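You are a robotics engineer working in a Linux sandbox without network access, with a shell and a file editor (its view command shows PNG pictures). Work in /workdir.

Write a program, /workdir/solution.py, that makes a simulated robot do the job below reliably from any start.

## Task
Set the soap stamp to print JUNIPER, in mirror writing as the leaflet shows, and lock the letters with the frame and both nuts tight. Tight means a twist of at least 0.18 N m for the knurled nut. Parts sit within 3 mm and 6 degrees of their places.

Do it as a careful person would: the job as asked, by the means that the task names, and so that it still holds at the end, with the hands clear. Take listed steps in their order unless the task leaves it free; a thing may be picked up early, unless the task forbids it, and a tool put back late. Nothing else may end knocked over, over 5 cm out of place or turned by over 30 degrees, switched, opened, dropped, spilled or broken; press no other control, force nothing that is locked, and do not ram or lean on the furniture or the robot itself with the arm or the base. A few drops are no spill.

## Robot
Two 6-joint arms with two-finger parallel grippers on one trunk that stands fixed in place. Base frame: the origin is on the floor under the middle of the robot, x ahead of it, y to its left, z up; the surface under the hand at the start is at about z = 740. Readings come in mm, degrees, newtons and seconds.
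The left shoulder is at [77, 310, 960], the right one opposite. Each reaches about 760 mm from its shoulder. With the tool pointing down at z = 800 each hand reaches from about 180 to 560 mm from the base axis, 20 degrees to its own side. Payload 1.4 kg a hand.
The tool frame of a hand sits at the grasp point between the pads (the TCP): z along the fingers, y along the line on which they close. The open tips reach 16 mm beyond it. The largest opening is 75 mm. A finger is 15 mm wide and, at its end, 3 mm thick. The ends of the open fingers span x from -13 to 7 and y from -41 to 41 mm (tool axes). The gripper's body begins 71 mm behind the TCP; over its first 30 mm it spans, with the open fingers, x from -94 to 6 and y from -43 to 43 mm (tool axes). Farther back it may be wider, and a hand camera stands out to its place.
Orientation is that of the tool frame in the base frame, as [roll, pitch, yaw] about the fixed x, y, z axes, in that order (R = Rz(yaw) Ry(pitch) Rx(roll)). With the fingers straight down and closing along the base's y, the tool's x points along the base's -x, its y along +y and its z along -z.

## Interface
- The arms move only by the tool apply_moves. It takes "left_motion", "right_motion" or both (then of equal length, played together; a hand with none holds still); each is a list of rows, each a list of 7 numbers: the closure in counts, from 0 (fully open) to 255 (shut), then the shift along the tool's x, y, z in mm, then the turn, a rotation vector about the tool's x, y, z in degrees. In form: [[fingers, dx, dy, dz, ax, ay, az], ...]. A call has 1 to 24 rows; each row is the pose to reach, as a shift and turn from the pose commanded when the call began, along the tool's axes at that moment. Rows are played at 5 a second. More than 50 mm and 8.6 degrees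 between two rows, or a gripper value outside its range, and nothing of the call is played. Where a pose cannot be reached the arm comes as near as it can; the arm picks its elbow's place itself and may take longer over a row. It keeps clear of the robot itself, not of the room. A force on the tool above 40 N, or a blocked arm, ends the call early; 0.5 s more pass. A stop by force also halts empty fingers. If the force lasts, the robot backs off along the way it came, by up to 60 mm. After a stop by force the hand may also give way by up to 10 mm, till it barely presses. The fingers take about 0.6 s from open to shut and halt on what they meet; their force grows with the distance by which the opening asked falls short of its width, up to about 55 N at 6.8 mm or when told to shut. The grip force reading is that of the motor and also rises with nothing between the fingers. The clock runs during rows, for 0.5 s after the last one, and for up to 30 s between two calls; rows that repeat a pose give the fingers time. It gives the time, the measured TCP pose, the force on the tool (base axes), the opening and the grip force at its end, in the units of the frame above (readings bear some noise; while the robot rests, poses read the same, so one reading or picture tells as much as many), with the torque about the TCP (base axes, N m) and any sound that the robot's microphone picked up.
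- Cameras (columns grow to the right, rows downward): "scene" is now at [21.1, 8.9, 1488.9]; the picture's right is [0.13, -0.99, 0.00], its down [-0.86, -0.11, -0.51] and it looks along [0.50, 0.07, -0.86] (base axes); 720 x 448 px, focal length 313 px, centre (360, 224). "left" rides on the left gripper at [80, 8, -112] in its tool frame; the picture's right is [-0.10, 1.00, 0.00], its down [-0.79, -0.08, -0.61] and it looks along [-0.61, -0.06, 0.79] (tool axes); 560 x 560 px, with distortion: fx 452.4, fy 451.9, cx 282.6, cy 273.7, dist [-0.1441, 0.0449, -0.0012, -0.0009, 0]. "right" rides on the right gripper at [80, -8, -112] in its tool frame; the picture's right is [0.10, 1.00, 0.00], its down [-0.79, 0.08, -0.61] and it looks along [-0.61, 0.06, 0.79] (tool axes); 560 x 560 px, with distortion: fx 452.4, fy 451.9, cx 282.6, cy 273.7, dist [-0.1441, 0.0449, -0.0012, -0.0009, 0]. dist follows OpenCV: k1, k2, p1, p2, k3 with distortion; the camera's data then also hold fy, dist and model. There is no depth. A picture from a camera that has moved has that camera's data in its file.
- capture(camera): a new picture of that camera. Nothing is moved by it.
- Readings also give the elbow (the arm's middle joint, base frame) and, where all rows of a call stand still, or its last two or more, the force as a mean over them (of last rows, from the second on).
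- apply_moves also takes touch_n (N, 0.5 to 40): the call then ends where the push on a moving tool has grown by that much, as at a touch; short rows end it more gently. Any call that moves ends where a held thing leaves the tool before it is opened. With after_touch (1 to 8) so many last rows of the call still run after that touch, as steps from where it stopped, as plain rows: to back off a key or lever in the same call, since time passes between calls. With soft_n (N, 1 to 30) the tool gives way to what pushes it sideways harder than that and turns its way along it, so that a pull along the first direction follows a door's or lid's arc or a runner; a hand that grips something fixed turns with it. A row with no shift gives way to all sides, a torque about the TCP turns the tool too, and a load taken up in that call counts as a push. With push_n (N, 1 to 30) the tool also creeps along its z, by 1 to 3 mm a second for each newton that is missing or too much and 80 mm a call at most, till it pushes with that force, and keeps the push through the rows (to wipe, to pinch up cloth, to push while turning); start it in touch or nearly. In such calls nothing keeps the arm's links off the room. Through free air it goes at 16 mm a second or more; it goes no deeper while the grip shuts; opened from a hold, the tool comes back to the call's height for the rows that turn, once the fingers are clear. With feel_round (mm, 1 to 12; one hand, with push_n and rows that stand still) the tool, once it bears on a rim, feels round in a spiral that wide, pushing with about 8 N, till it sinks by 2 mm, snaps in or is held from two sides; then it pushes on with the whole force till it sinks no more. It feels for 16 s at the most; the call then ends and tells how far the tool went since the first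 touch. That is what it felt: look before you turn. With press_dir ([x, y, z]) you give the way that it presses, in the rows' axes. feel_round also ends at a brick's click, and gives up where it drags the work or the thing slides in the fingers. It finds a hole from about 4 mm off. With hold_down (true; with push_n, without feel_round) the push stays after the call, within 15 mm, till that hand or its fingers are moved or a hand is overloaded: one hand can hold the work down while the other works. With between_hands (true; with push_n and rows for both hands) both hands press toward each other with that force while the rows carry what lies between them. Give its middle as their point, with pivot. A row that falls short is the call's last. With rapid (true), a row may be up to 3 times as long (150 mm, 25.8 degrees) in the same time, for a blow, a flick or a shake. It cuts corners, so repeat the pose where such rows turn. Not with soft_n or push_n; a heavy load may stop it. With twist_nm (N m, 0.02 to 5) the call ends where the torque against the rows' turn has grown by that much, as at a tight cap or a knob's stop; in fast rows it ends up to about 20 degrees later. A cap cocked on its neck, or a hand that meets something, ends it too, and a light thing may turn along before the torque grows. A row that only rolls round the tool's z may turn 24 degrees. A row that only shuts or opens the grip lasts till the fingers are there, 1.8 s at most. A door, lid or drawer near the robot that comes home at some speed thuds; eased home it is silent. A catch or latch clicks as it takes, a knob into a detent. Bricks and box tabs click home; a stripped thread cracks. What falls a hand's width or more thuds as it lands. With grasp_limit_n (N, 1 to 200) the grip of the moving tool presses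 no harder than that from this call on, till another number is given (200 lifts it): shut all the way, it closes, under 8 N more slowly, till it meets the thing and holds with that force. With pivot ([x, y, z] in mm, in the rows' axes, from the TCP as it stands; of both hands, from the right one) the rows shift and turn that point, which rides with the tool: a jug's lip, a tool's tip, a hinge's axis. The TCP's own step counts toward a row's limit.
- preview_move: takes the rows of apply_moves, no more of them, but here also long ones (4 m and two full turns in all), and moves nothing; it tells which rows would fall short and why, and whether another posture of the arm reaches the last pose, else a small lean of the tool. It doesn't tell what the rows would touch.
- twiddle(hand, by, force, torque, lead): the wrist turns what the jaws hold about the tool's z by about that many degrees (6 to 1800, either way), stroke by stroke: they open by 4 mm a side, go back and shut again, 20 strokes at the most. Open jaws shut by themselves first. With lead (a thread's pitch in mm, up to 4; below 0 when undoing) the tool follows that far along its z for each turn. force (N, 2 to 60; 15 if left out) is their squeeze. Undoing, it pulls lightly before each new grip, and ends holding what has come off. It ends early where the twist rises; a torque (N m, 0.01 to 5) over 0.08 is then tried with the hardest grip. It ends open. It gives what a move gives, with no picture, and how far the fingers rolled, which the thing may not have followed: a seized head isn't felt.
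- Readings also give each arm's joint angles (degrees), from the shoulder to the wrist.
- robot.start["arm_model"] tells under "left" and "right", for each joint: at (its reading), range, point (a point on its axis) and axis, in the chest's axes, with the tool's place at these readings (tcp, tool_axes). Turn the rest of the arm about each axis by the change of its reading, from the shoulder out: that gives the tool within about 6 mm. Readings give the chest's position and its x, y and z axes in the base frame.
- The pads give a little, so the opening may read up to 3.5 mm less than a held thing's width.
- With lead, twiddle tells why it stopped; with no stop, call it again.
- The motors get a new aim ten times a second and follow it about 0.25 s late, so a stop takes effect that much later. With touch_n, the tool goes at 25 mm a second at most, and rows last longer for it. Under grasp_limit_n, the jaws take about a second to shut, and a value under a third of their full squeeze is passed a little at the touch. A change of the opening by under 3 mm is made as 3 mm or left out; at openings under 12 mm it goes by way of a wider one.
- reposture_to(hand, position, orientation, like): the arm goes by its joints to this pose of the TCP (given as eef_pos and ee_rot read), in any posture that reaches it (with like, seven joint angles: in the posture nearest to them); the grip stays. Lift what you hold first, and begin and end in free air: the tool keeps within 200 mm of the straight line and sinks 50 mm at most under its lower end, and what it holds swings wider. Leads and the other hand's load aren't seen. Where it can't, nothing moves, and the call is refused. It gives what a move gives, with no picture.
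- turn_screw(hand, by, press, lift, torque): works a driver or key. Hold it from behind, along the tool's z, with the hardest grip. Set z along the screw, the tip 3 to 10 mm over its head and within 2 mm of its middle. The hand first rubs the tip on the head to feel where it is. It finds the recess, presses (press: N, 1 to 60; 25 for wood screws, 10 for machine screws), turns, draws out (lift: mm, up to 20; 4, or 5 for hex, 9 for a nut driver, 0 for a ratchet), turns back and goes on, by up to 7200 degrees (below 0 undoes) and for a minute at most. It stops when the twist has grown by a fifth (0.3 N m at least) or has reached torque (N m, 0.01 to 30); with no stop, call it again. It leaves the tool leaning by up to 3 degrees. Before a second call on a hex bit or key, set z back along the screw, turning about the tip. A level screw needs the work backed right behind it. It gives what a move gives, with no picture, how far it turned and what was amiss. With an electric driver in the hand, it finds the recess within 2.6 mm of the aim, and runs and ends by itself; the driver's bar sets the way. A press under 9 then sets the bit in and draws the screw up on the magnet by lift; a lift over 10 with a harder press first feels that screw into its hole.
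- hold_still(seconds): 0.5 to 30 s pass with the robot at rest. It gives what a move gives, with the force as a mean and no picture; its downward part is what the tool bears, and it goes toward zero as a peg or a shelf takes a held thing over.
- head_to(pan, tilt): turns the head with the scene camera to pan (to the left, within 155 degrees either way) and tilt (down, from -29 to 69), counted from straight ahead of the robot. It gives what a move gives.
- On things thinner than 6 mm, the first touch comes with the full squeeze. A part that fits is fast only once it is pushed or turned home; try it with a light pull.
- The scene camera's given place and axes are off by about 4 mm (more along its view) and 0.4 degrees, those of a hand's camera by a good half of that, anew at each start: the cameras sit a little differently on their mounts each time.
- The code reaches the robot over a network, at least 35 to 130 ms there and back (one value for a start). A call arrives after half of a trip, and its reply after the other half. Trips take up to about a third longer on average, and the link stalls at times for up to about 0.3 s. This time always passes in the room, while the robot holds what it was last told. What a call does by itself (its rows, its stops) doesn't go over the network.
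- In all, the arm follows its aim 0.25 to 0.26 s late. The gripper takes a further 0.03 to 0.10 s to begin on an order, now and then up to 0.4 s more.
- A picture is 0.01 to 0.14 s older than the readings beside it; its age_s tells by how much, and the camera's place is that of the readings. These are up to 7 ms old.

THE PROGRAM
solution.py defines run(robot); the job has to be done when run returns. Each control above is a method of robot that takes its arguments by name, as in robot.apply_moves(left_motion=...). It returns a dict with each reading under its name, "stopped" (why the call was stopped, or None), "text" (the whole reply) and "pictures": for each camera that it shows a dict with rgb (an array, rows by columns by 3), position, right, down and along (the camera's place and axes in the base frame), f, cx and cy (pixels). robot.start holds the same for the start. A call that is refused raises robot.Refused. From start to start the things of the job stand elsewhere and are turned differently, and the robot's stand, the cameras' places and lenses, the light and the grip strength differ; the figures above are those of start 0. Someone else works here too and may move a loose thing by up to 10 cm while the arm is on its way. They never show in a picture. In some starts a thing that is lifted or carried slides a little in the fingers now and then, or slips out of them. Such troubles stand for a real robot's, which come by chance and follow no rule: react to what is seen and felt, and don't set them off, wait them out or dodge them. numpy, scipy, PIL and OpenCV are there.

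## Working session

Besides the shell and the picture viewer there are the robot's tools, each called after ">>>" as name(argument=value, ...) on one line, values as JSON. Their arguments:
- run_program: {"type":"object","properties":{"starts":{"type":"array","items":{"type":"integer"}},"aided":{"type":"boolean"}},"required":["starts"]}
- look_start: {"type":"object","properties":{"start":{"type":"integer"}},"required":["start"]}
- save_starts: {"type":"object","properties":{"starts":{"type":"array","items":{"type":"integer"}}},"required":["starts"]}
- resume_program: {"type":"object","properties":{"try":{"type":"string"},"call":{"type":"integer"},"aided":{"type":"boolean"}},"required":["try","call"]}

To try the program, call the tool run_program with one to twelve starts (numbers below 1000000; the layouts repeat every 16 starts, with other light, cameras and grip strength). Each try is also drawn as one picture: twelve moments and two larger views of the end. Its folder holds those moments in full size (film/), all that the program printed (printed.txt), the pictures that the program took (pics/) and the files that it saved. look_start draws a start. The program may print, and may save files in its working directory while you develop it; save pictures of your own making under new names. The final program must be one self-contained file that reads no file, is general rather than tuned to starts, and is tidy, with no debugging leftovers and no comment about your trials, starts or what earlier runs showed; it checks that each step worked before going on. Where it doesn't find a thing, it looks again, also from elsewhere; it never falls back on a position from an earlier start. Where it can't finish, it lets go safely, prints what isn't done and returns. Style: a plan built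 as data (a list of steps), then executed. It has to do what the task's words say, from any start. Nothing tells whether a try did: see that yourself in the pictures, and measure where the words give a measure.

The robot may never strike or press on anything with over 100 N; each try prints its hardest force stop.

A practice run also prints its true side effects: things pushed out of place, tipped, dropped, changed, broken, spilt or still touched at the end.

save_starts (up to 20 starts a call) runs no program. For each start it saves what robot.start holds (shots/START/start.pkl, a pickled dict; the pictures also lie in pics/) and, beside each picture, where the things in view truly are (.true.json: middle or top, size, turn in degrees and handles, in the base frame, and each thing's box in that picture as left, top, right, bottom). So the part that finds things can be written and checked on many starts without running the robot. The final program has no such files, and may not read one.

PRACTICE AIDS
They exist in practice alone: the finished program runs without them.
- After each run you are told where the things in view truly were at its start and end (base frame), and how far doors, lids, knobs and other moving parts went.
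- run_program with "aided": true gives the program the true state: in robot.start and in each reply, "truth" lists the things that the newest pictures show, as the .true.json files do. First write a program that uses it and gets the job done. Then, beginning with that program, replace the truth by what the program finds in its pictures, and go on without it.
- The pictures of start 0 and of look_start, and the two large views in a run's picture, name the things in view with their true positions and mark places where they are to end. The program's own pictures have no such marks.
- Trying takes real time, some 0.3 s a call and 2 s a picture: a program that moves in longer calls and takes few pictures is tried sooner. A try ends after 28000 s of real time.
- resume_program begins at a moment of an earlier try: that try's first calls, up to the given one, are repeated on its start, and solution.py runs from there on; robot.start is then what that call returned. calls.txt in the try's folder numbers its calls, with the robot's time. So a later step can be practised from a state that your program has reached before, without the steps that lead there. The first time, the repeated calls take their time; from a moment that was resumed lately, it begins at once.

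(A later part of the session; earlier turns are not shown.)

```bash
cd /workdir && cat src/30_vision.py src/40_calibration.py
```

```text
# ------------------------------------------------------------------------------------------------------ vision

def ramp(x, low, high):
    return np.clip((x - low) / (high - low), 0, 1)


def blur(image, sigma):
    return cv2.GaussianBlur(image, (0, 0), sigma)


def sample(image, pixels):
    flat = pixels.reshape(-1, pixels.shape[-2] if pixels.ndim > 2 else 1, 2).astype(np.float32)
    values = cv2.remap(image, flat, None, cv2.INTER_LINEAR) if flat.size else np.zeros(0)
    return values.reshape(pixels.shape[:-1] + image.shape[2:])


class View:
    """An undistorted picture with its edge and colour maps. `free` is zero where the robot or the border is."""

    def __init__(self, picture):
        height, width = picture['rgb'].shape[:2]
        pad = 20
        self.focal, self.centre = picture['f'], np.array([picture['cx'], picture['cy']]) + pad
        lens = np.array([[self.focal, 0, picture['cx']], [0, picture.get('fy', self.focal), picture['cy']], [0, 0, 1]])
        ideal = np.array([[self.focal, 0, self.centre[0]], [0, self.focal, self.centre[1]], [0, 0, 1]])
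        u, v = cv2.initUndistortRectifyMap(lens, np.array(picture.get('dist', np.zeros(5))), None, ideal,
                                           (width + 2 * pad, height + 2 * pad), cv2.CV_32FC1)
        self.rgb = cv2.remap(picture['rgb'], u, v, cv2.INTER_CUBIC, borderMode=cv2.BORDER_REPLICATE)
        self.free = ((u > 2) & (u < width - 3) & (v > 2) & (v < height - 3)).astype(np.uint8)
        axes = Rotation.from_matrix(np.transpose([picture['right'], picture['down'], picture['along']]))
        self.pose = pose(axes.as_matrix(), picture['position'])

        rgb = blur(self.rgb.astype(np.float32), .7)
        some = rgb[:440:3, ::3].reshape(-1, 3)
        pale = np.vstack([some[(some.min(1) > .6 * some.max(1)) & (some.max(1) < 250)], (128, 128, 128)])
        white = np.median(pale[pale[:, 1] >= np.median(pale[:, 1])], 0)
        r, g, b = cv2.split(rgb * (white[1] / white).astype(np.float32))
        warm = ramp((r - b) / (r + 20), .2, .35)
        hue = ((g - b) / np.maximum(r - b, 1))[warm == 1]
        wood_hue = min(.58, np.percentile(np.r_[hue[hue > .35], .53], 30) + .02)
        yellow = g - wood_hue * r - (1 - wood_hue) * b
        brass, red = ramp(yellow / (abs(r - b) + 40), .025, .075), ramp(np.minimum(-yellow, r - b) / (r + 20), .04, .08)
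        around = cv2.morphologyEx(r, cv2.MORPH_CLOSE, np.ones((15, 15), np.uint8))
        self.colours = {'brass': brass * ramp((r - b) / (r + 20), .1, .22), 'red': red, 'wood': warm, 'bare': 1 - warm,
                        'blue': ramp((b - np.maximum(r, g)) / (b + 20), .07, .15),
                        'grey': 1 - ramp(abs(r - b) / (np.maximum(r, b) + 20), .15, .3),
                        'ink': ramp((around - r) / (around + 10), .15, .5)}
        self.colours['plain'] = 1 - self.colours['ink']
        light = (r + 2 * g + b) / 4
        channels, level = cv2.merge([light, 2.2 * yellow, .4 * (r - b)]), blur(light, 5)[..., None] + 40
        self.gx = cv2.Sobel(channels, -1, 1, 0, scale=1 / 8) / level
        self.gy = cv2.Sobel(channels, -1, 0, 1, scale=1 / 8) / level
        xx, yy, xy = (np.einsum('ijk,ijk->ij', p, q) for p, q in [(self.gx,) * 2, (self.gy,) * 2, (self.gx, self.gy)])
        self.grain = [(xx - yy) / (xx + yy + .04 ** 2), 2 * xy / (xx + yy + .04 ** 2)]

    def pixels(self, points):
        """Pixels of points given in the camera's frame."""
        return points[..., :2] / np.maximum(points[..., 2:], 20) * self.focal + self.centre

    def project(self, points):
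        return self.pixels(act(inv(self.pose), points))

    def on_level(self, pixel, z):
        ray = self.pose[:3, :3] @ np.r_[(pixel - self.centre) / self.focal, 1]
        return origin(self.pose) + ray * (z - self.pose[2, 3]) / min(ray[2], -1e-3)

    def shows(self, points):
        return sample(self.free, self.project(points)) > 0

    def covered(self, free, points, grow=2):
        """The mask `free` without the hull of the points."""
        hull = cv2.convexHull(self.project(points).clip(-2000, 3000).round().astype(np.int32))
        free = cv2.fillConvexPoly(free.copy(), hull, 0)
        return cv2.polylines(free, [hull], True, 0, 2 * grow)

    def pieces(self, points, extents):
        """Pixel, unit normal and apparent length in mm of edge pieces given in the camera's frame."""
        pixels = self.pixels(points)
        along = (self.pixels(points + .01 * extents) - pixels) * 100
        return pixels, unit(along)[:, ::-1] * (-1, 1), norm(along, axis=1) * points[:, 2] / self.focal

    def edge_offsets(self, free, pixels, normals, width):
        """For each model point: how far along its normal the picture's edge lies, and how sure that is."""
        steps = np.arange(-round(max(3, 2.5 * width)), round(max(3, 2.5 * width)) + 1.)
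        lines = pixels[:, None] + steps[:, None] * normals[:, None]
        slope = 0
        for aside in (-2, 0, 2):
            at = lines + aside * normals[:, None, ::-1] * (1, -1)
            slope = slope + sample(self.gx, at) * normals[:, None, :1] + sample(self.gy, at) * normals[:, None, 1:]
        strength = norm(slope, axis=2) / 3 * sample(free, lines)
        a, b, c = strength[:, :-2], strength[:, 1:-1], strength[:, 2:]
        peak = (b > a) & (b >= c) & (a > 0) & (c > 0)
        offsets = steps[1:-1] + .5 * (a - c) / np.minimum(a - 2 * b + c, -1e-9) * peak
        weights = peak * b * b / (b * b + .025 ** 2) * np.exp(-offsets ** 2 / 2 / width ** 2)
        if width < 2:
            weights = weights * (weights == weights.max(1, keepdims=True))
        total = weights.sum(1)
        return (weights * offsets).sum(1) / (total + 1e-9), np.minimum(total, 1)


def grain_votes(view, which, pixels, normals, weights):
    """Votes that count for a pose where the picture's lines run across these normals."""
    return [(view.grain[0], which, pixels, weights * (normals[:, 0] ** 2 - normals[:, 1] ** 2), 0),
            (view.grain[1], which, pixels, weights * 2 * normals[:, 0] * normals[:, 1], 0)]


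def paint_votes(view, shape, seen):
    """For each paint its votes: a map, pose indices, pixels, weights, and the map's value that counts for nothing."""
    votes = {}
    for paint, spots in shape.paints.items():
        facing = unit(origin(inv(seen)) - shape.middle) @ spots[:, 3:].T / 4
        which, index = np.nonzero(facing > .05)
        points, weights = act(seen, spots[:, :3])[which, index], facing[which, index]
        if paint == 'ribs':
            votes[paint] = grain_votes(view, which, *view.pieces(points, seen[which, :3, 2])[:2], weights)
        else:
            neutral = {'ink': .25, 'grey': .7, 'plain': .85, 'brass': .4}.get(paint, .5)
            votes[paint] = [(view.colours[paint], which, view.pixels(points), weights, neutral)]
    return votes


def search(view, free, shape, seen, reach, keep=1, anchor=None):
    """Slides each camera-frame pose of a stack across the picture by up to `reach` mm; gives the best few."""
    middle = act(seen[0], shape.middle if anchor is None else anchor)
    scale = view.focal / max(middle[2], 100)
    cell = max(1, round(scale * .7))
    steps = math.ceil(reach * scale / cell)
    pieces, which = shape.outline(origin(inv(seen)))
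    turned = np.einsum('nij,nkj->kni', seen[which, :3, :3], pieces.reshape(-1, 2, 3))
    pixels, normals, lengths = view.pieces(turned[0] + origin(seen)[which], turned[1])
    layers = sum(paint_votes(view, shape, seen).values(), grain_votes(view, which, pixels, normals, lengths))
    layers.append((np.zeros_like(view.grain[0]), which, pixels, lengths, .2))
    size = np.array(free.shape[::-1])
    low = np.clip(pixels.min(0) - (steps + 8) * cell, 0, size - cell).astype(int)
    count = np.maximum(1, (np.minimum(pixels.max(0) + (steps + 8) * cell, size).astype(int) - low) // cell)
    part = np.s_[low[1]:low[1] + count[1] * cell, low[0]:low[0] + count[0] * cell]
    span = 2 * steps + 1
    scores = np.zeros((len(seen), span * span), np.float32)
    for image, rows, pixels, weights, neutral in layers:
        small = cv2.resize((image[part] - neutral) * free[part], tuple(count), interpolation=cv2.INTER_AREA)
        windows = sliding_window_view(np.pad(blur(small, .7), 2 * steps), (span, span))
        cells = np.floor((pixels + .5 - low) / cell).astype(int) + steps
        inside = ((cells >= 0) & (cells < count + 2 * steps)).all(1)
        used, columns = np.unique(cells[inside] @ (1, windows.shape[1]), return_inverse=True)
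        votes = sparse.coo_matrix((weights[inside], (rows[inside], columns)), (len(seen), len(used)), np.float32)
        scores += votes @ windows[np.divmod(used, windows.shape[1])].reshape(len(used), span * span)
    moves = grid(range(-steps, steps + 1), range(-steps, steps + 1))[:, ::-1] * cell
    scores -= (norm(moves, axis=1) / (steps * cell)) ** 2
    return [shift(*moves[scores[index].argmax()] / scale) @ seen[index] for index in np.argsort(-scores.max(1))[:keep]]


def fit(view, free, shape, place, mean, spread, widths, hint=None):
    """Refines the numbers x, known as mean and covariance, so that the shape at place(x) lies on the picture's edges.

    place(x) is a camera-frame pose; `hint` is such a pose to start from.
    """
    x = mean.copy()
    first = place(x)
    back = inv(first)
    chain = np.zeros((6, len(x)))
    for k, step in enumerate(np.eye(len(x)) * 1e-3):
        change = (back @ place(x + step) - np.eye(4)) * 1e3
        chain[:, k] = np.r_[origin(change), np.degrees([change[2, 1], change[0, 2], change[1, 0]])]
    gain = spread
    for turn_number, width in enumerate(([0, 0] if hint is not None else []) + list(widths)):
        seen = place(x)
        if turn_number % 3 == 0:
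            pieces = shape.outline(origin(inv(seen))[None])[0]
        points = act(seen, pieces[:, :3])
        pixels, normals, lengths = view.pieces(points, pieces[:, 3:] @ seen[:3, :3].T)
        if width:
            offsets, weights = view.edge_offsets(free, pixels, normals, width)
        else:
            wanted = view.pixels(act(hint, pieces[:, :3]))
            offsets, weights = ((wanted - pixels) * normals).sum(1), sample(free, wanted) * .3
        weights = weights * (points[:, 2] > 40) * np.minimum(1, lengths / 2) / max(1, width) ** 2 * .5
        depth = np.maximum(points[:, 2:], 40)
        slope = np.c_[normals, -(normals * points[:, :2] / depth).sum(1)] * view.focal / depth @ seen[:3, :3]
        J = np.c_[slope, np.radians(np.cross(pieces[:, :3], slope))] @ chain
        information = J.T @ (J * weights[:, None])
        gain = np.linalg.solve(np.eye(len(x)) + spread @ information, spread)
        x = mean + gain @ (J.T @ (weights * offsets) + information @ (x - mean))
    return x, (gain + gain.T) / 2


@dataclass
class Match:
    """How well a shape at a pose agrees with a picture."""
    pose: np.ndarray
    score: float
    edges: float
    shown: float
    colours: dict


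def judge(view, free, shape, T):
    seen = inv(view.pose) @ T
    pieces = shape.outline(origin(inv(seen))[None])[0]
    pixels, normals, lengths = view.pieces(act(seen, pieces[:, :3]), pieces[:, 3:] @ seen[:3, :3].T)
    apart, scale = pixels[:, None] - pixels, view.focal / max(100, seen[2, 3])
    across = (apart * normals).sum(2)
    overlap = np.exp(-(across / 1.6) ** 2 - ((apart ** 2).sum(2) - across ** 2) / (shape.spacing * scale) ** 2)
    lengths = abs(lengths)
    lengths /= np.maximum(1, (overlap * (normals @ normals.T) ** 4) @ lengths / (math.sqrt(math.pi) * shape.spacing))
    shown = sample(free, pixels) * lengths
    cosine, sine = (sample(image, pixels) for image in view.grain)
    aligned = (cosine * (normals[:, 0] ** 2 - normals[:, 1] ** 2) + sine * 2 * normals[:, 0] * normals[:, 1])
    support = view.edge_offsets(free, pixels, normals, 1.2)[1] * ramp(aligned / (np.hypot(cosine, sine) + 1e-6), 0, .8)
    score, colours = shown @ (support - .15), {}
    for paint, layers in paint_votes(view, shape, seen[None]).items():
        for image, _, at, weights, neutral in layers:
            weights, values = weights * sample(free, at), sample(image, at)
            score += weights @ (values - neutral)
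            colours[paint] = weights @ values / (weights.sum() + 1e-6)
    return Match(T, score, shown @ support / (shown.sum() + 1e-6), shown.sum() / (lengths.sum() + 1e-6), colours)


def refine(view, free, shape, T, spreads, axes=np.eye(4)):
    """Fits one part near T; `spreads` tell how far it may shift along and turn about the given axes."""
    pivot = pose(axes[:3, :3], act(T, shape.middle))
    to_camera, rest = inv(view.pose) @ pivot, inv(pivot) @ T
    x, _ = fit(view, free, shape, lambda x: to_camera @ twist(x) @ rest, np.zeros(6), np.diag(np.square(spreads)),
               [2.5, 2, 1.8, 1.5, 1.2, 1, 1])
    return judge(view, free, shape, pivot @ twist(x) @ rest)


def read_letter(view, free, T):
    """Evidence for each letter of the alphabet: for the block as posed (column 0) and turned round (column 1)."""
    seen = inv(view.pose) @ T
    corners = view.pixels(act(seen, grid([-5, 5], [-9, 9], [8, 25])))
    low, high = np.floor(corners.min(0)).astype(int) - 4, np.ceil(corners.max(0)).astype(int) + 5
    evidence = np.zeros((len(ALPHABET), 2))
    if (low < 0).any() or (high >= free.shape[::-1]).any():
        return evidence
    part, size = np.s_[low[1]:high[1], low[0]:high[0]], (high - low)[::-1]
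    hull = cv2.convexHull((corners - low).round().astype(np.int32))
    region = cv2.fillConvexPoly(np.zeros(size, np.uint8), hull, 1) * free[part] > 0
    if region.sum() < 100:
        return evidence
    at = np.argwhere(region)[:, ::-1] + low + grid(*[np.linspace(-1.5, 1.5, 5)] * 2)[:, None]
    found = sample(view.colours['ink'], at)
    found -= found.mean(1, keepdims=True)
    scale = view.focal / seen[2, 3]
    for column, facing in enumerate([seen, seen @ turn('z', 180)]):
        eye = origin(inv(facing))[None]
        for row, points in enumerate(INK):
            dots = (view.pixels(act(facing, points[~BLANK_LETTER.hides(points[None], eye)[0]])) - low + .5) * 2
            drawn = np.zeros(size * 2, np.float32)
            drawn[tuple(dots.astype(int).T[::-1])] = 1
            drawn = cv2.morphologyEx(drawn, cv2.MORPH_CLOSE, np.ones((3, 3), np.uint8))
            drawn = blur(cv2.resize(drawn, None, fx=.5, fy=.5, interpolation=cv2.INTER_AREA), .8)[region]
            agreement = found @ unit(drawn - drawn.mean()) / np.sqrt((found ** 2).sum(1) + 3 * scale ** 2)
            evidence[row, column] = -np.log(1 - max(0, agreement.max()) ** 2)
    return evidence * min(1, (found[12] ** 2).sum() / 60)
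# ------------------------------------------------------------------------------------------------- calibration

def fingertips(width):
    """The outline of both fingers as the hand camera sees it, in the tool's frame."""
    shape = Shape(1.5, 10)
    for s in (-1, 1):
        for a, b in itertools.pairwise(FINGER_OUTLINE):
            shape.line(*[(x, s * (width / 2 + y), z) for x, y, z in (a, b)])
    return shape


class Calibration:
    """A Kalman filter over the errors of both arms and all cameras, and the places of the board and the holder."""

    JOINTS, BASE, LEAN, SAG, STRETCH, MOUNT, PLAY = (slice(*ends) for ends in
                                                     itertools.pairwise([0, 6, 9, 11, 12, 14, 20, 26]))
    ARM_SPREAD = np.array([1.4, 1.4, 1.4, 1.7, 1.4, 2.2, 5, 5, 4, .4, .4, .1, 1, 1,
                           1.5, 1.5, 3, .2, .2, .2, .14, .06, .24, .06, .07, .05])
    PARTS = {'left': np.arange(26), 'right': np.arange(26, 52), 'scene': np.arange(52, 58),
             BOARD: np.arange(58, 61), HOLDER: np.arange(61, 64)}

    def __init__(self):
        self.mean = np.zeros(64)
        self.spread = np.diag(np.square(np.r_[self.ARM_SPREAD, self.ARM_SPREAD, 3, 3, 6, .3, .3, .3, np.ones(6)]))
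        for side in SIDES:
            self.mean[self.PARTS[side][self.LEAN][1]] = -.7

    def arm_pose(self, side, q, errors=None):
        """Where the tool truly is at these joint readings."""
        e = self.mean[self.PARTS[side]] if errors is None else errors
        q = q + e[self.JOINTS] + e[self.PLAY]
        q[3] += (.9 + e[self.SAG][0]) * math.sin(math.radians(q[1] + q[2] + q[3]))
        base = about(shoulder(side), twist(np.r_[e[self.BASE], e[self.LEAN], 0]))
        return base @ tool_pose(side, q, e[self.STRETCH])

    def rough_angles(self, side, T):
        e = self.mean[self.PARTS[side]]
        base = about(shoulder(side), twist(np.r_[e[self.BASE], e[self.LEAN], 0]))
        return joint_angles(side, inv(base) @ T) - e[self.JOINTS]

    def angles(self, side, T):
        """The joint readings at which the tool truly is at T."""
        q = self.rough_angles(side, T)
        for _ in range(3):
            q = q + joint_angles(side, T) - joint_angles(side, self.arm_pose(side, q))
        return q

    def mount(self, side, errors):
        return CAMERA_MOUNT[side] @ twist(errors[self.MOUNT])

    def camera_pose(self, camera, stated, errors=None):
        e = self.mean[self.PARTS[camera]] if errors is None else errors
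        if camera == 'scene':
            return stated @ twist(e)
        return self.arm_pose(camera, stated, e) @ self.mount(camera, e)

    def landmark(self, shape, values=None):
        x, y, yaw = self.mean[self.PARTS[shape]] if values is None else values
        return shift(x, y, TABLE_Z) @ turn('z', yaw)

    def set_landmark(self, shape, T):
        self.mean[self.PARTS[shape]] = T[0, 3], T[1, 3], math.degrees(math.atan2(T[1, 0], T[0, 0]))
        self.loosen(shape, 10, 5)

    def loosen(self, shape, mm, degrees):
        index = self.PARTS[shape]
        self.spread[index, index] += np.square([mm, mm, degrees])

    def travelled(self, side, angles):
        """The play in a joint is known only near the angle at which it was last seen."""
        index, kept = self.PARTS[side][self.PLAY], np.ones(len(self.mean))
        kept[index] = np.exp(-abs(angles) / 15 - .1)
        self.mean *= kept
        self.spread *= np.outer(kept, kept)
        self.spread[index, index] += (1 - kept[index] ** 2) * self.ARM_SPREAD[self.PLAY] ** 2

    def accept(self, index, mean, spread):
        before = self.spread[np.ix_(index, index)]
        gain = self.spread[:, index] @ inv(before)
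        self.mean = self.mean + gain @ (mean - self.mean[index])
        self.spread = self.spread - gain @ (before - spread) @ gain.T

    def see_fingers(self, view, side, width):
        index, shape = self.PARTS[side], fingertips(width)

        def place(x):
            return inv(self.mount(side, x))

        seen = place(self.mean[index])
        depths = np.outer(np.arange(-8, 9, 1), unit(act(seen, shape.middle)))
        hint = search(view, view.free, shape, pose(place=depths) @ seen, 8)[0]
        x, spread = fit(view, view.free, shape, place, self.mean[index], self.spread[np.ix_(index, index)],
                        [2, 1.5, 1, 1], hint)
        match = judge(view, view.free, shape, view.pose @ place(x))
        if match.edges > .55:
            self.accept(index, x, spread)
        return match

    def see_landmark(self, view, free, camera, stated, shape):
        """Corrects the estimate by the board's or the holder's edges, if they are where they can be."""
        index = np.r_[self.PARTS[camera], self.PARTS[shape]]
        mean, spread = self.mean[index], self.spread[np.ix_(index, index)]

        def place(x):
            return inv(self.camera_pose(camera, stated, x[:-3])) @ self.landmark(shape, x[-3:])

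        seen = place(mean)
        match = judge(view, free, shape, view.pose @ seen)
        if match.shown < .06:
            return match
        wide = 2 * spread + np.diag(np.r_[np.zeros(len(mean) - 3), 1, 1, .1])
        draws = np.random.default_rng(0).multivariate_normal(mean, wide, 60, check_valid='ignore')
        guesses = np.array([seen] + [place(x) for x in draws])
        anchor = shape.edges[sample(free, view.pixels(act(seen, shape.edges[:, :3]))) > 0, :3].mean(0)
        ray, strays = unit(act(seen, anchor)), act(guesses, anchor) - act(seen, anchor)
        strays -= np.outer(strays @ ray, ray)
        reach = min(45, 2 + norm(strays, axis=1).max())
        results = []
        for hint in search(view, free, shape, pose(place=-strays) @ guesses, reach, 1 + int(reach / 8), anchor):
            x, _ = fit(view, free, shape, place, mean, wide, [4, 4, 3, 3, 2, 2, 1.5], hint)
            x, known = fit(view, free, shape, place, mean, spread, [2, 1.5, 1.2, 1], place(x))
            results.append((judge(view, free, shape, view.pose @ place(x)), x, known))
        match, x, known = max(results, key=lambda result: result[0].score)
        if match.edges > (.6 if shape is BOARD else .45) and match.score > 40:
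            self.accept(index, x, known)
            view.pose = self.camera_pose(camera, stated)
        return match
```

```bash
cd /workdir && cat src/50_world.py src/60_motion.py
```

```text
# ------------------------------------------------------------------------------------------------------- world

def sphere(step):
    """Rotations that turn each of many directions of a part upward."""
    return np.array([turn('y', tilt) @ turn('z', spin) for tilt in np.arange(0, 181, step)
                     for spin in np.linspace(0, 180, max(1, round(180 / step * math.sin(math.radians(tilt)))), False)])


HEADINGS = turn('z', np.arange(0, 360, 12))
RESTING = {LETTER: np.r_[pairs(HEADINGS[:15], [np.eye(4), DOWN]), pairs(HEADINGS, [turn('y', 90), turn('x', 101)])],
           NUT: np.r_[turn('y', [0, 180]), HEADINGS @ turn('y', 90)]}
ANY_WAY = {LETTER: pairs(HEADINGS, np.r_[sphere(22.5), pairs(turn('y', [16, 28]), HEADINGS[:15])]), NUT: inv(np.r_[sphere(15), sphere(15) @ turn('z', 180)])}


@dataclass(eq=False)
class Thing:
    """A letter block, a nut or the frame, as last seen."""
    shape: Shape
    pose: np.ndarray
    score: float = 0
    evidence: np.ndarray = field(default_factory=lambda: np.zeros((len(ALPHABET), 2)))
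    base: Shape = BOARD

    @property
    def centre(self):
        return act(self.pose, self.shape.middle)

    def moved_to(self, T):
        """Takes the new pose, of its look-alikes the one that is nearest to the old."""
        twins = T @ turn('z', np.arange(0, 360, 2 if self.shape is NUT else 180))
        self.pose = twins[np.argmax((twins[:, :3, :3] * self.pose[:3, :3]).sum((1, 2)))]


def convincing(shape, match):
    colours = match.colours
    if shape is LETTER:
        return match.edges > .42 and colours['brass'] > .2 and match.score > 90 * match.shown
    if shape is NUT:
        return match.edges > .35 and colours['grey'] > .4 and match.score > 70 * match.shown
    return match.edges > .45 and colours['blue'] > .6


class World:
    """What is known of the table, and the means to find things in a picture."""

    def __init__(self):
        self.calibration = Calibration()
        self.things = []

    @property
    def board(self):
        return self.calibration.landmark(BOARD)

    @property
    def holder(self):
        return self.calibration.landmark(HOLDER)

    def all(self, shape):
        return [thing for thing in self.things if thing.shape is shape]

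    @contextlib.contextmanager
    def riding_along(self):
        """Keeps the things in their places relative to the board or the holder while those are placed anew."""
        before = {shape: inv(self.calibration.landmark(shape)) for shape in (BOARD, HOLDER)}
        yield
        for thing in self.things:
            thing.pose = self.calibration.landmark(thing.base) @ before[thing.base] @ thing.pose

    def loose(self, shape):
        return [thing for thing in self.all(shape) if thing.base is BOARD]

    def block(self, char):
        """The likeliest block with this letter, and a block that needs a closer look to be sure of that, if any."""
        blocks, column = self.all(LETTER), ALPHABET.index(char)
        scores = np.array([thing.evidence.max(1) - np.median(thing.evidence.max(1)) for thing in blocks]
                          + [np.zeros(len(ALPHABET))] * (len(ALPHABET) - len(blocks)))

        def assigned():
            rows, columns = linear_sum_assignment(scores, maximize=True)
            return rows[columns == column][0], scores[rows, columns].sum()

        row, total = assigned()
        if row >= len(blocks):
            return None
        thing, scores[row, column] = blocks[row], -100
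        rival, second = assigned()
        facing = thing.evidence[column] @ (1, -1)
        if facing < 0:
            thing.pose, thing.evidence = thing.pose @ turn('z', 180), thing.evidence[:, ::-1]
        if abs(facing) < .25:
            return thing, thing
        if total - second < .5:
            return thing, min([thing] + blocks[rival:rival + 1], key=lambda block: block.evidence.max())
        return thing, None

    def in_work_area(self, points):
        local = act(inv(self.board), points)
        return (abs(local[..., 0]) < 330) & (local[..., 1] > -112) & (local[..., 1] < 162)

    def levels_under(self, point):
        """The heights of the surfaces on which a thing about here can rest."""
        def over(T, half, margin):
            return (abs(act(inv(T), point)[:2]) < np.add(half, margin)).all()

        levels = [0.] * (not over(self.board, BOARD_HALF, 0)) + [BOARD_TOP] * int(over(self.board, BOARD_HALF, 6))
        return TABLE_Z + np.array(levels + [POCKET_FLOOR, HOLDER_TOP] * int(over(self.holder, (85, 28), 4)))

    def clearance(self, points, ignored=None, enough=12):
        """For each cloud in a stack of point clouds, its distance from everything but the ignored thing."""
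        gaps = np.minimum(points[..., 2] - TABLE_Z, enough)
        solids = [(ROBOT, np.eye(4)), (LEAFLET, self.board @ LEAFLET_ON_BOARD), (SIDELINES, self.board),
                  (BOARD, self.board), (HOLDER, self.holder)]
        for shape, T in solids + [(thing.shape, thing.pose) for thing in self.things if thing is not ignored]:
            corners = act(T, shape.corners())
            near = points[..., 2] < corners[:, 2].max() + enough
            near[near] = ((points[near] > corners.min(0) - enough) & (points[near] < corners.max(0) + enough)).all(-1)
            if near.any():
                gaps[near] = np.minimum(gaps[near], shape.distance(act(inv(T), points[near])))
        return gaps.min(-1)

    def unhidden(self, view, things):
        free = view.free
        for thing in things:
            free = view.covered(free, act(thing.pose, thing.shape.corners()))
        return free

    def find_large(self, view, shape, colour, level):
        """The board, the holder or the frame, by a patch of its colour."""
        patch = view.colours[colour] * view.free - view.colours['brass'] > .4
        count, labels, stats, centres = cv2.connectedComponentsWithStats(patch.astype(np.uint8), connectivity=4)
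        spot = shape.paints[colour][:, :3].mean(0)
        least = {BOARD: 15000, HOLDER: 150, FRAME: 1000}[shape]
        matches = []
        for label in range(1, count):
            place = view.on_level(centres[label], level + spot[2])
            area = stats[label, cv2.CC_STAT_AREA] * (norm(place - origin(view.pose)) / view.focal) ** 2
            if least < area < 20 * least and norm(place[:2]) < 900 and (shape is BOARD or self.in_work_area(place)):
                guesses = shift(*place) @ turn('z', np.arange(-180, 180 if shape is HOLDER else 0, 3)) @ shift(*-spot)
                for seen in search(view, view.free, shape, inv(view.pose) @ guesses, 35, 2):
                    T = self.lowered(view, shape, view.pose @ seen, level)
                    matches.append(refine(view, view.free, shape, T, [10, 10, 1, .1, .1, 5]))
        return max((m for m in matches if m.edges > .3 and m.colours[colour] > .5), key=lambda m: m.score, default=None)

    def find_frame(self, view):
        match = None if self.all(FRAME) else self.find_large(view, FRAME, 'blue', TABLE_Z + RAIL_TOP)
        if match and match.shown > .7:
            self.things.append(Thing(FRAME, match.pose))

    @staticmethod
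    def lowered(view, shape, T, level):
        """The pose T, slid along the line of sight till the part's underside is at that level."""
        centre = act(T, shape.middle)
        height = centre[2] - act(T, shape.corners())[:, 2].min()
        return shift(*view.on_level(view.project(centre), level + height) - centre) @ T

    def fits(self, view, free, shape, centre, reach, attitudes, spreads):
        """Refined poses from the few most promising of these attitudes."""
        guesses, starts = shift(*centre) @ attitudes @ shift(*-shape.middle), []
        for T in view.pose @ search(view, free, shape, inv(view.pose) @ guesses, reach, 30):
            if len(starts) < 4 and not any(alike(shape, T, other, 4, 15) for other in starts):
                starts.append(T)
        return [refine(view, free, shape, self.lowered(view, shape, T, level), spreads)
                for T in starts for level in self.levels_under(act(T, shape.middle))]

    def sight(self, view, free, shape, centre, reach):
        """The likeliest pose of a small part that is seen about where `centre` is."""
        def best(matches):
            leaders = sorted(matches, key=lambda m: -m.score)[:3]
            for match in leaders if shape is LETTER else []:
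                match.score += 25 * read_letter(view, free, match.pose).max()
            return max(leaders, key=lambda m: m.score)

        flat = best(self.fits(view, free, shape, centre, reach, RESTING[shape], [5, 5, .6, .4, .4, 8]))
        from_edge = (abs(act(inv(self.board) @ flat.pose, shape.middle)[:2]) - BOARD_HALF).max()
        if flat.score < 40 or flat.edges > .7 and abs(from_edge) > 15:
            return flat
        leaning = best(self.fits(view, free, shape, centre, reach, ANY_WAY[shape], [5, 5, 3, 8, 8, 10]))
        return leaning if leaning.score > flat.score + 12 else flat

    def interest(self, view, shape):
        """A map of the picture that is high where such a part may be."""
        if shape is LETTER:
            return view.colours['brass']
        off_board = view.covered(np.ones_like(view.free), act(self.board, BOARD.corners()[1:8:2]), 1)
        grey = view.colours['grey']
        edges = np.hypot(*view.grain) - np.hypot(*(blur(image, 10) for image in view.grain))
        return grey * np.maximum(1 - off_board, 2 * np.maximum(edges, 0))

    def detect(self, view, shape, known):
        """All parts of that shape in the picture, other than the known things."""
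        found = []
        free = view.covered(self.unhidden(view, known), act(self.holder, HOLDER.corners()) * (shape is NUT))
        corners = act(self.board, grid([-330, 330], [-112, 162], [0, 12]))
        left = self.interest(view, shape) * (1 - view.covered(np.ones_like(free), corners))
        for _ in range(12 if shape is LETTER else 5):
            scale = view.focal / (view.pose[2, 3] - TABLE_Z)
            heat = blur(left * cv2.erode(free, np.ones((5, 5), np.uint8)), 6 * scale)
            pixel = np.array(cv2.minMaxLoc(heat)[3], float)
            if heat.max() < (.3 if shape is LETTER else .25):
                break
            centre = view.on_level(pixel, TABLE_Z + 16)
            match = self.sight(view, free, shape, centre, 9 if shape is LETTER else 14)
            centre = act(match.pose, shape.middle)
            if convincing(shape, match) and self.in_work_area(centre):
                found.append(match)
                free = view.covered(free, act(match.pose, shape.corners()))
            left = cv2.circle(left, tuple(pixel.astype(int)), round(11 * scale), 0, -1)
        return found

    def revisit(self, view, thing):
        """Places a thing anew if the picture shows its place well, or forgets it if it is gone; True if it was seen."""
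        shape, free = thing.shape, self.unhidden(view, [other for other in self.things if other is not thing])
        far = norm(thing.centre - origin(view.pose))
        if far > 450 or judge(view, free, shape, thing.pose).shown < (.4 if shape is FRAME else .7):
            return False
        if shape is FRAME:
            matches = [refine(view, free, shape, self.lowered(view, shape, view.pose @ seen, thing.pose[2, 3]),
                              [5, 5, 2, .5, .5, 4]) for seen in
                       search(view, free, shape, inv(view.pose) @ thing.pose @ turn('z', np.arange(-6, 7)), 12, 2)]
            match = max(matches, key=lambda m: m.score)
        else:
            match = refine(view, free, shape, thing.pose, [3, 3, .3, .3, .3, 5])
            if match.edges < .68 or match.score < .8 * thing.score or not thing.score:
                match = max(match, self.sight(view, free, shape, thing.centre, 10), key=lambda m: m.score)
        if not convincing(shape, match):
            self.things.remove(thing)
            return False
        if alike(shape, match.pose, thing.pose, 10, 15) or match.score > .75 * thing.score:
            thing.moved_to(match.pose)
            thing.score = match.score
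            if shape is LETTER:
                thing.evidence = thing.evidence + read_letter(view, free, thing.pose)
            return True
        thing.score *= .75
        return False

    def notice(self, view):
        """Brings all loose things in the picture up to date; gives those that were seen."""
        seen = [thing for thing in list(self.things) if thing.base is BOARD and self.revisit(view, thing)]
        self.find_frame(view)
        for shape in (LETTER, NUT):
            for match in self.detect(view, shape, self.things):
                thing = Thing(shape, match.pose, match.score)
                if match.shown > .8 and all(norm(thing.centre - other.centre) > 11 for other in self.all(shape)):
                    if shape is LETTER:
                        thing.evidence = read_letter(view, view.free, thing.pose)
                    self.things.append(thing)
        return seen


def alike(shape, A, B, mm, degrees):
    """Whether two poses of a part look the same to within these bounds."""
    agree = (A[:3, :3] * B[:3, :3]).sum(0)
    return (norm(act(A, shape.middle) - act(B, shape.middle)) < mm
            and min(agree[2], 1 if shape is NUT else abs(agree[0])) > math.cos(math.radians(degrees)))


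def clamped(shape, held):
    """The pose in the tool's frame that a part takes when the pads centre it and square it up."""
    across = held[1, :3] * (1, 1, 0) if shape is NUT else held[1, :3] * (abs(held[1, :3]) == abs(held[1, :3]).max())
    middle = act(held, shape.middle)
    return shift(y=-middle[1]) @ about(middle, swing(held[:3, :3] @ across, (0, 1, 0))) @ held


def sight_in_hand(view, shape, tool, held):
    """The best match of a held part, which may have slid and turned between the pads."""
    def fitted(T):
        return refine(view, view.free, shape, tool @ clamped(shape, inv(tool) @ T), [1.2, .4, 1.2, .6, 4, .6], tool)

    slips = about(PINCH, turn('y', np.arange(-40, 41, 2.5))) @ held
    others = [fitted(view.pose @ seen) for seen in search(view, view.free, shape, inv(view.pose) @ tool @ slips, 7, 3)]
    same, other = fitted(tool @ held), max(others, key=lambda match: match.score)
    return other if other.score > 1.08 * same.score else same


def hide_gripper(view, tool, width):
    for side in (-1, 1):
        for lower, upper in itertools.pairwise(finger_sections(width, side)):
            view.free = view.covered(view.free, act(tool, lower + upper), 3)
    view.free = view.covered(view.free, act(tool, grid([-94, 6], [-width / 2 - 34, width / 2 + 34], [-57, -80])), 3)
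    view.free[round(view.project(act(tool, (6, 0, -70)))[1]):] = 0
# ------------------------------------------------------------------------------------------------------ motion

class Setback(Exception):
    """A step went wrong in a way that a fresh look and another attempt may mend."""


USUAL_LAG = np.array([.25, .88, .38, .45, .45, .42])
STIFFNESS = np.radians([80, 80, 80, 10, 10, 10])
PARKED = np.array([-35., 5, 100, 70, 90, -20])
FULL_WIDTH = 75.0


class Arm:
    """One arm. Friction and weight keep each joint off its aim, so every aim is set ahead by what they last took."""

    def __init__(self, robot, side, calibration):
        self.robot, self.side, self.calibration = robot, side, calibration
        self.q, self.closure = PARKED, 0.0
        self.lead = np.zeros(6)
        self.read(robot.start)
        self.aim, self.aim_known = self.q, False

    def read(self, reply):
        rotation = Rotation.from_euler('xyz', reply[f'{self.side}_ee_rot'], degrees=True).as_matrix()
        q = joint_angles(self.side, pose(rotation, reply[f'{self.side}_eef_pos']))
        if np.isnan(q).any():
            q = np.delete(reply[f'{self.side}_joint angles'], 2)
        self.calibration.travelled(self.side, q - self.q)
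        self.q, self.width, self.reply = q, reply[f'{self.side}_width'], reply
        self.force, self.moment = np.array(reply[f'{self.side}_wrist_force']), np.array(reply[f'{self.side}_moment'])

    @property
    def tool(self):
        return self.calibration.arm_pose(self.side, self.q)

    def angles(self, T):
        return self.calibration.angles(self.side, T)

    def reposture(self, q):
        """Goes to these joint angles through free air; after that the aim is known exactly."""
        T = tool_pose(self.side, q)
        orientation = Rotation.from_matrix(T[:3, :3]).as_euler('xyz', degrees=True)
        self.read(self.robot.reposture_to(hand=self.side, position=origin(T).tolist(), orientation=orientation.tolist(),
                                          like=np.insert(q, 2, 0).tolist()))
        self.aim, self.aim_known = q, True

    def play(self, aims, **options):
        """Plays joint aims, one a row, with more rows between those that lie too far apart."""
        if np.isnan(aims).any():
            raise Setback('the way is out of reach')
        path = [self.aim]
        for aim in aims:
            step = untwist(inv(tool_pose(self.side, path[-1])) @ tool_pose(self.side, aim))
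            count = 1 + int(max(norm(step[:3]) / 42, norm(step[3:]) / 8, abs(aim - path[-1]).max() / 9))
            path += list(np.linspace(path[-1], aim, count + 1)[1:])
        for first in range(1, len(path), 24):
            part, back = path[first:first + 24], inv(tool_pose(self.side, self.aim))
            rows = [[self.closure] + untwist(back @ tool_pose(self.side, aim)).tolist() for aim in part]
            self.read(self.robot.apply_moves(**{f'{self.side}_motion': rows}, **options))
            trouble = self.reply['stopped'] or next((key for key in self.reply if 'out of reach' in key), None)
            if trouble:
                self.aim, self.aim_known = self.q, False
                raise Setback(f'the {self.side} arm stopped: {trouble}')
            self.aim = part[-1]

    def follow(self, path, effort=0, **options):
        """Moves through joint angles, one set a row; `effort` is added to the aims to press on something."""
        aims = []
        for before, q in itertools.pairwise([self.q] + list(path)):
            self.lead = np.clip(self.lead + (q - before) / .05, -1, 1)
            aims.append(q + self.lead * USUAL_LAG)
        self.play(np.array(aims) + effort, **options)

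    def effort(self, point, force, torque=(0, 0, 0)):
        """How far the aims must lie beyond the joints for the tool to exert this force (N) and torque (N m)."""
        work = np.r_[np.divide(force, 1000), np.radians(torque)] @ jacobian(self.side, self.q, self.as_read(point))
        return np.degrees(work) / STIFFNESS

    def as_read(self, point):
        return act(tool_pose(self.side, self.q) @ inv(self.tool), point)

    def line(self, poses, step):
        """Joint angles along straight lines from pose to pose, `step` mm apart."""
        path = []
        for start, end in itertools.pairwise(poses):
            change = untwist(inv(start) @ end)
            count = 1 + int(max(norm(change[:3]) / step, norm(change[3:]) / 6))
            path += [self.angles(start @ twist(change * k / count)) for k in range(1, count + 1)]
        return path

    def glide(self, goal, step=2.5):
        self.follow(self.line([self.tool, goal], step))

    def set_fingers(self, width, **options):
        closure = float(np.clip(255 * (1 - width / FULL_WIDTH), 0, 255))
        if closure != self.closure:
            self.closure = closure
            self.play([self.aim] * 2, **options)
```

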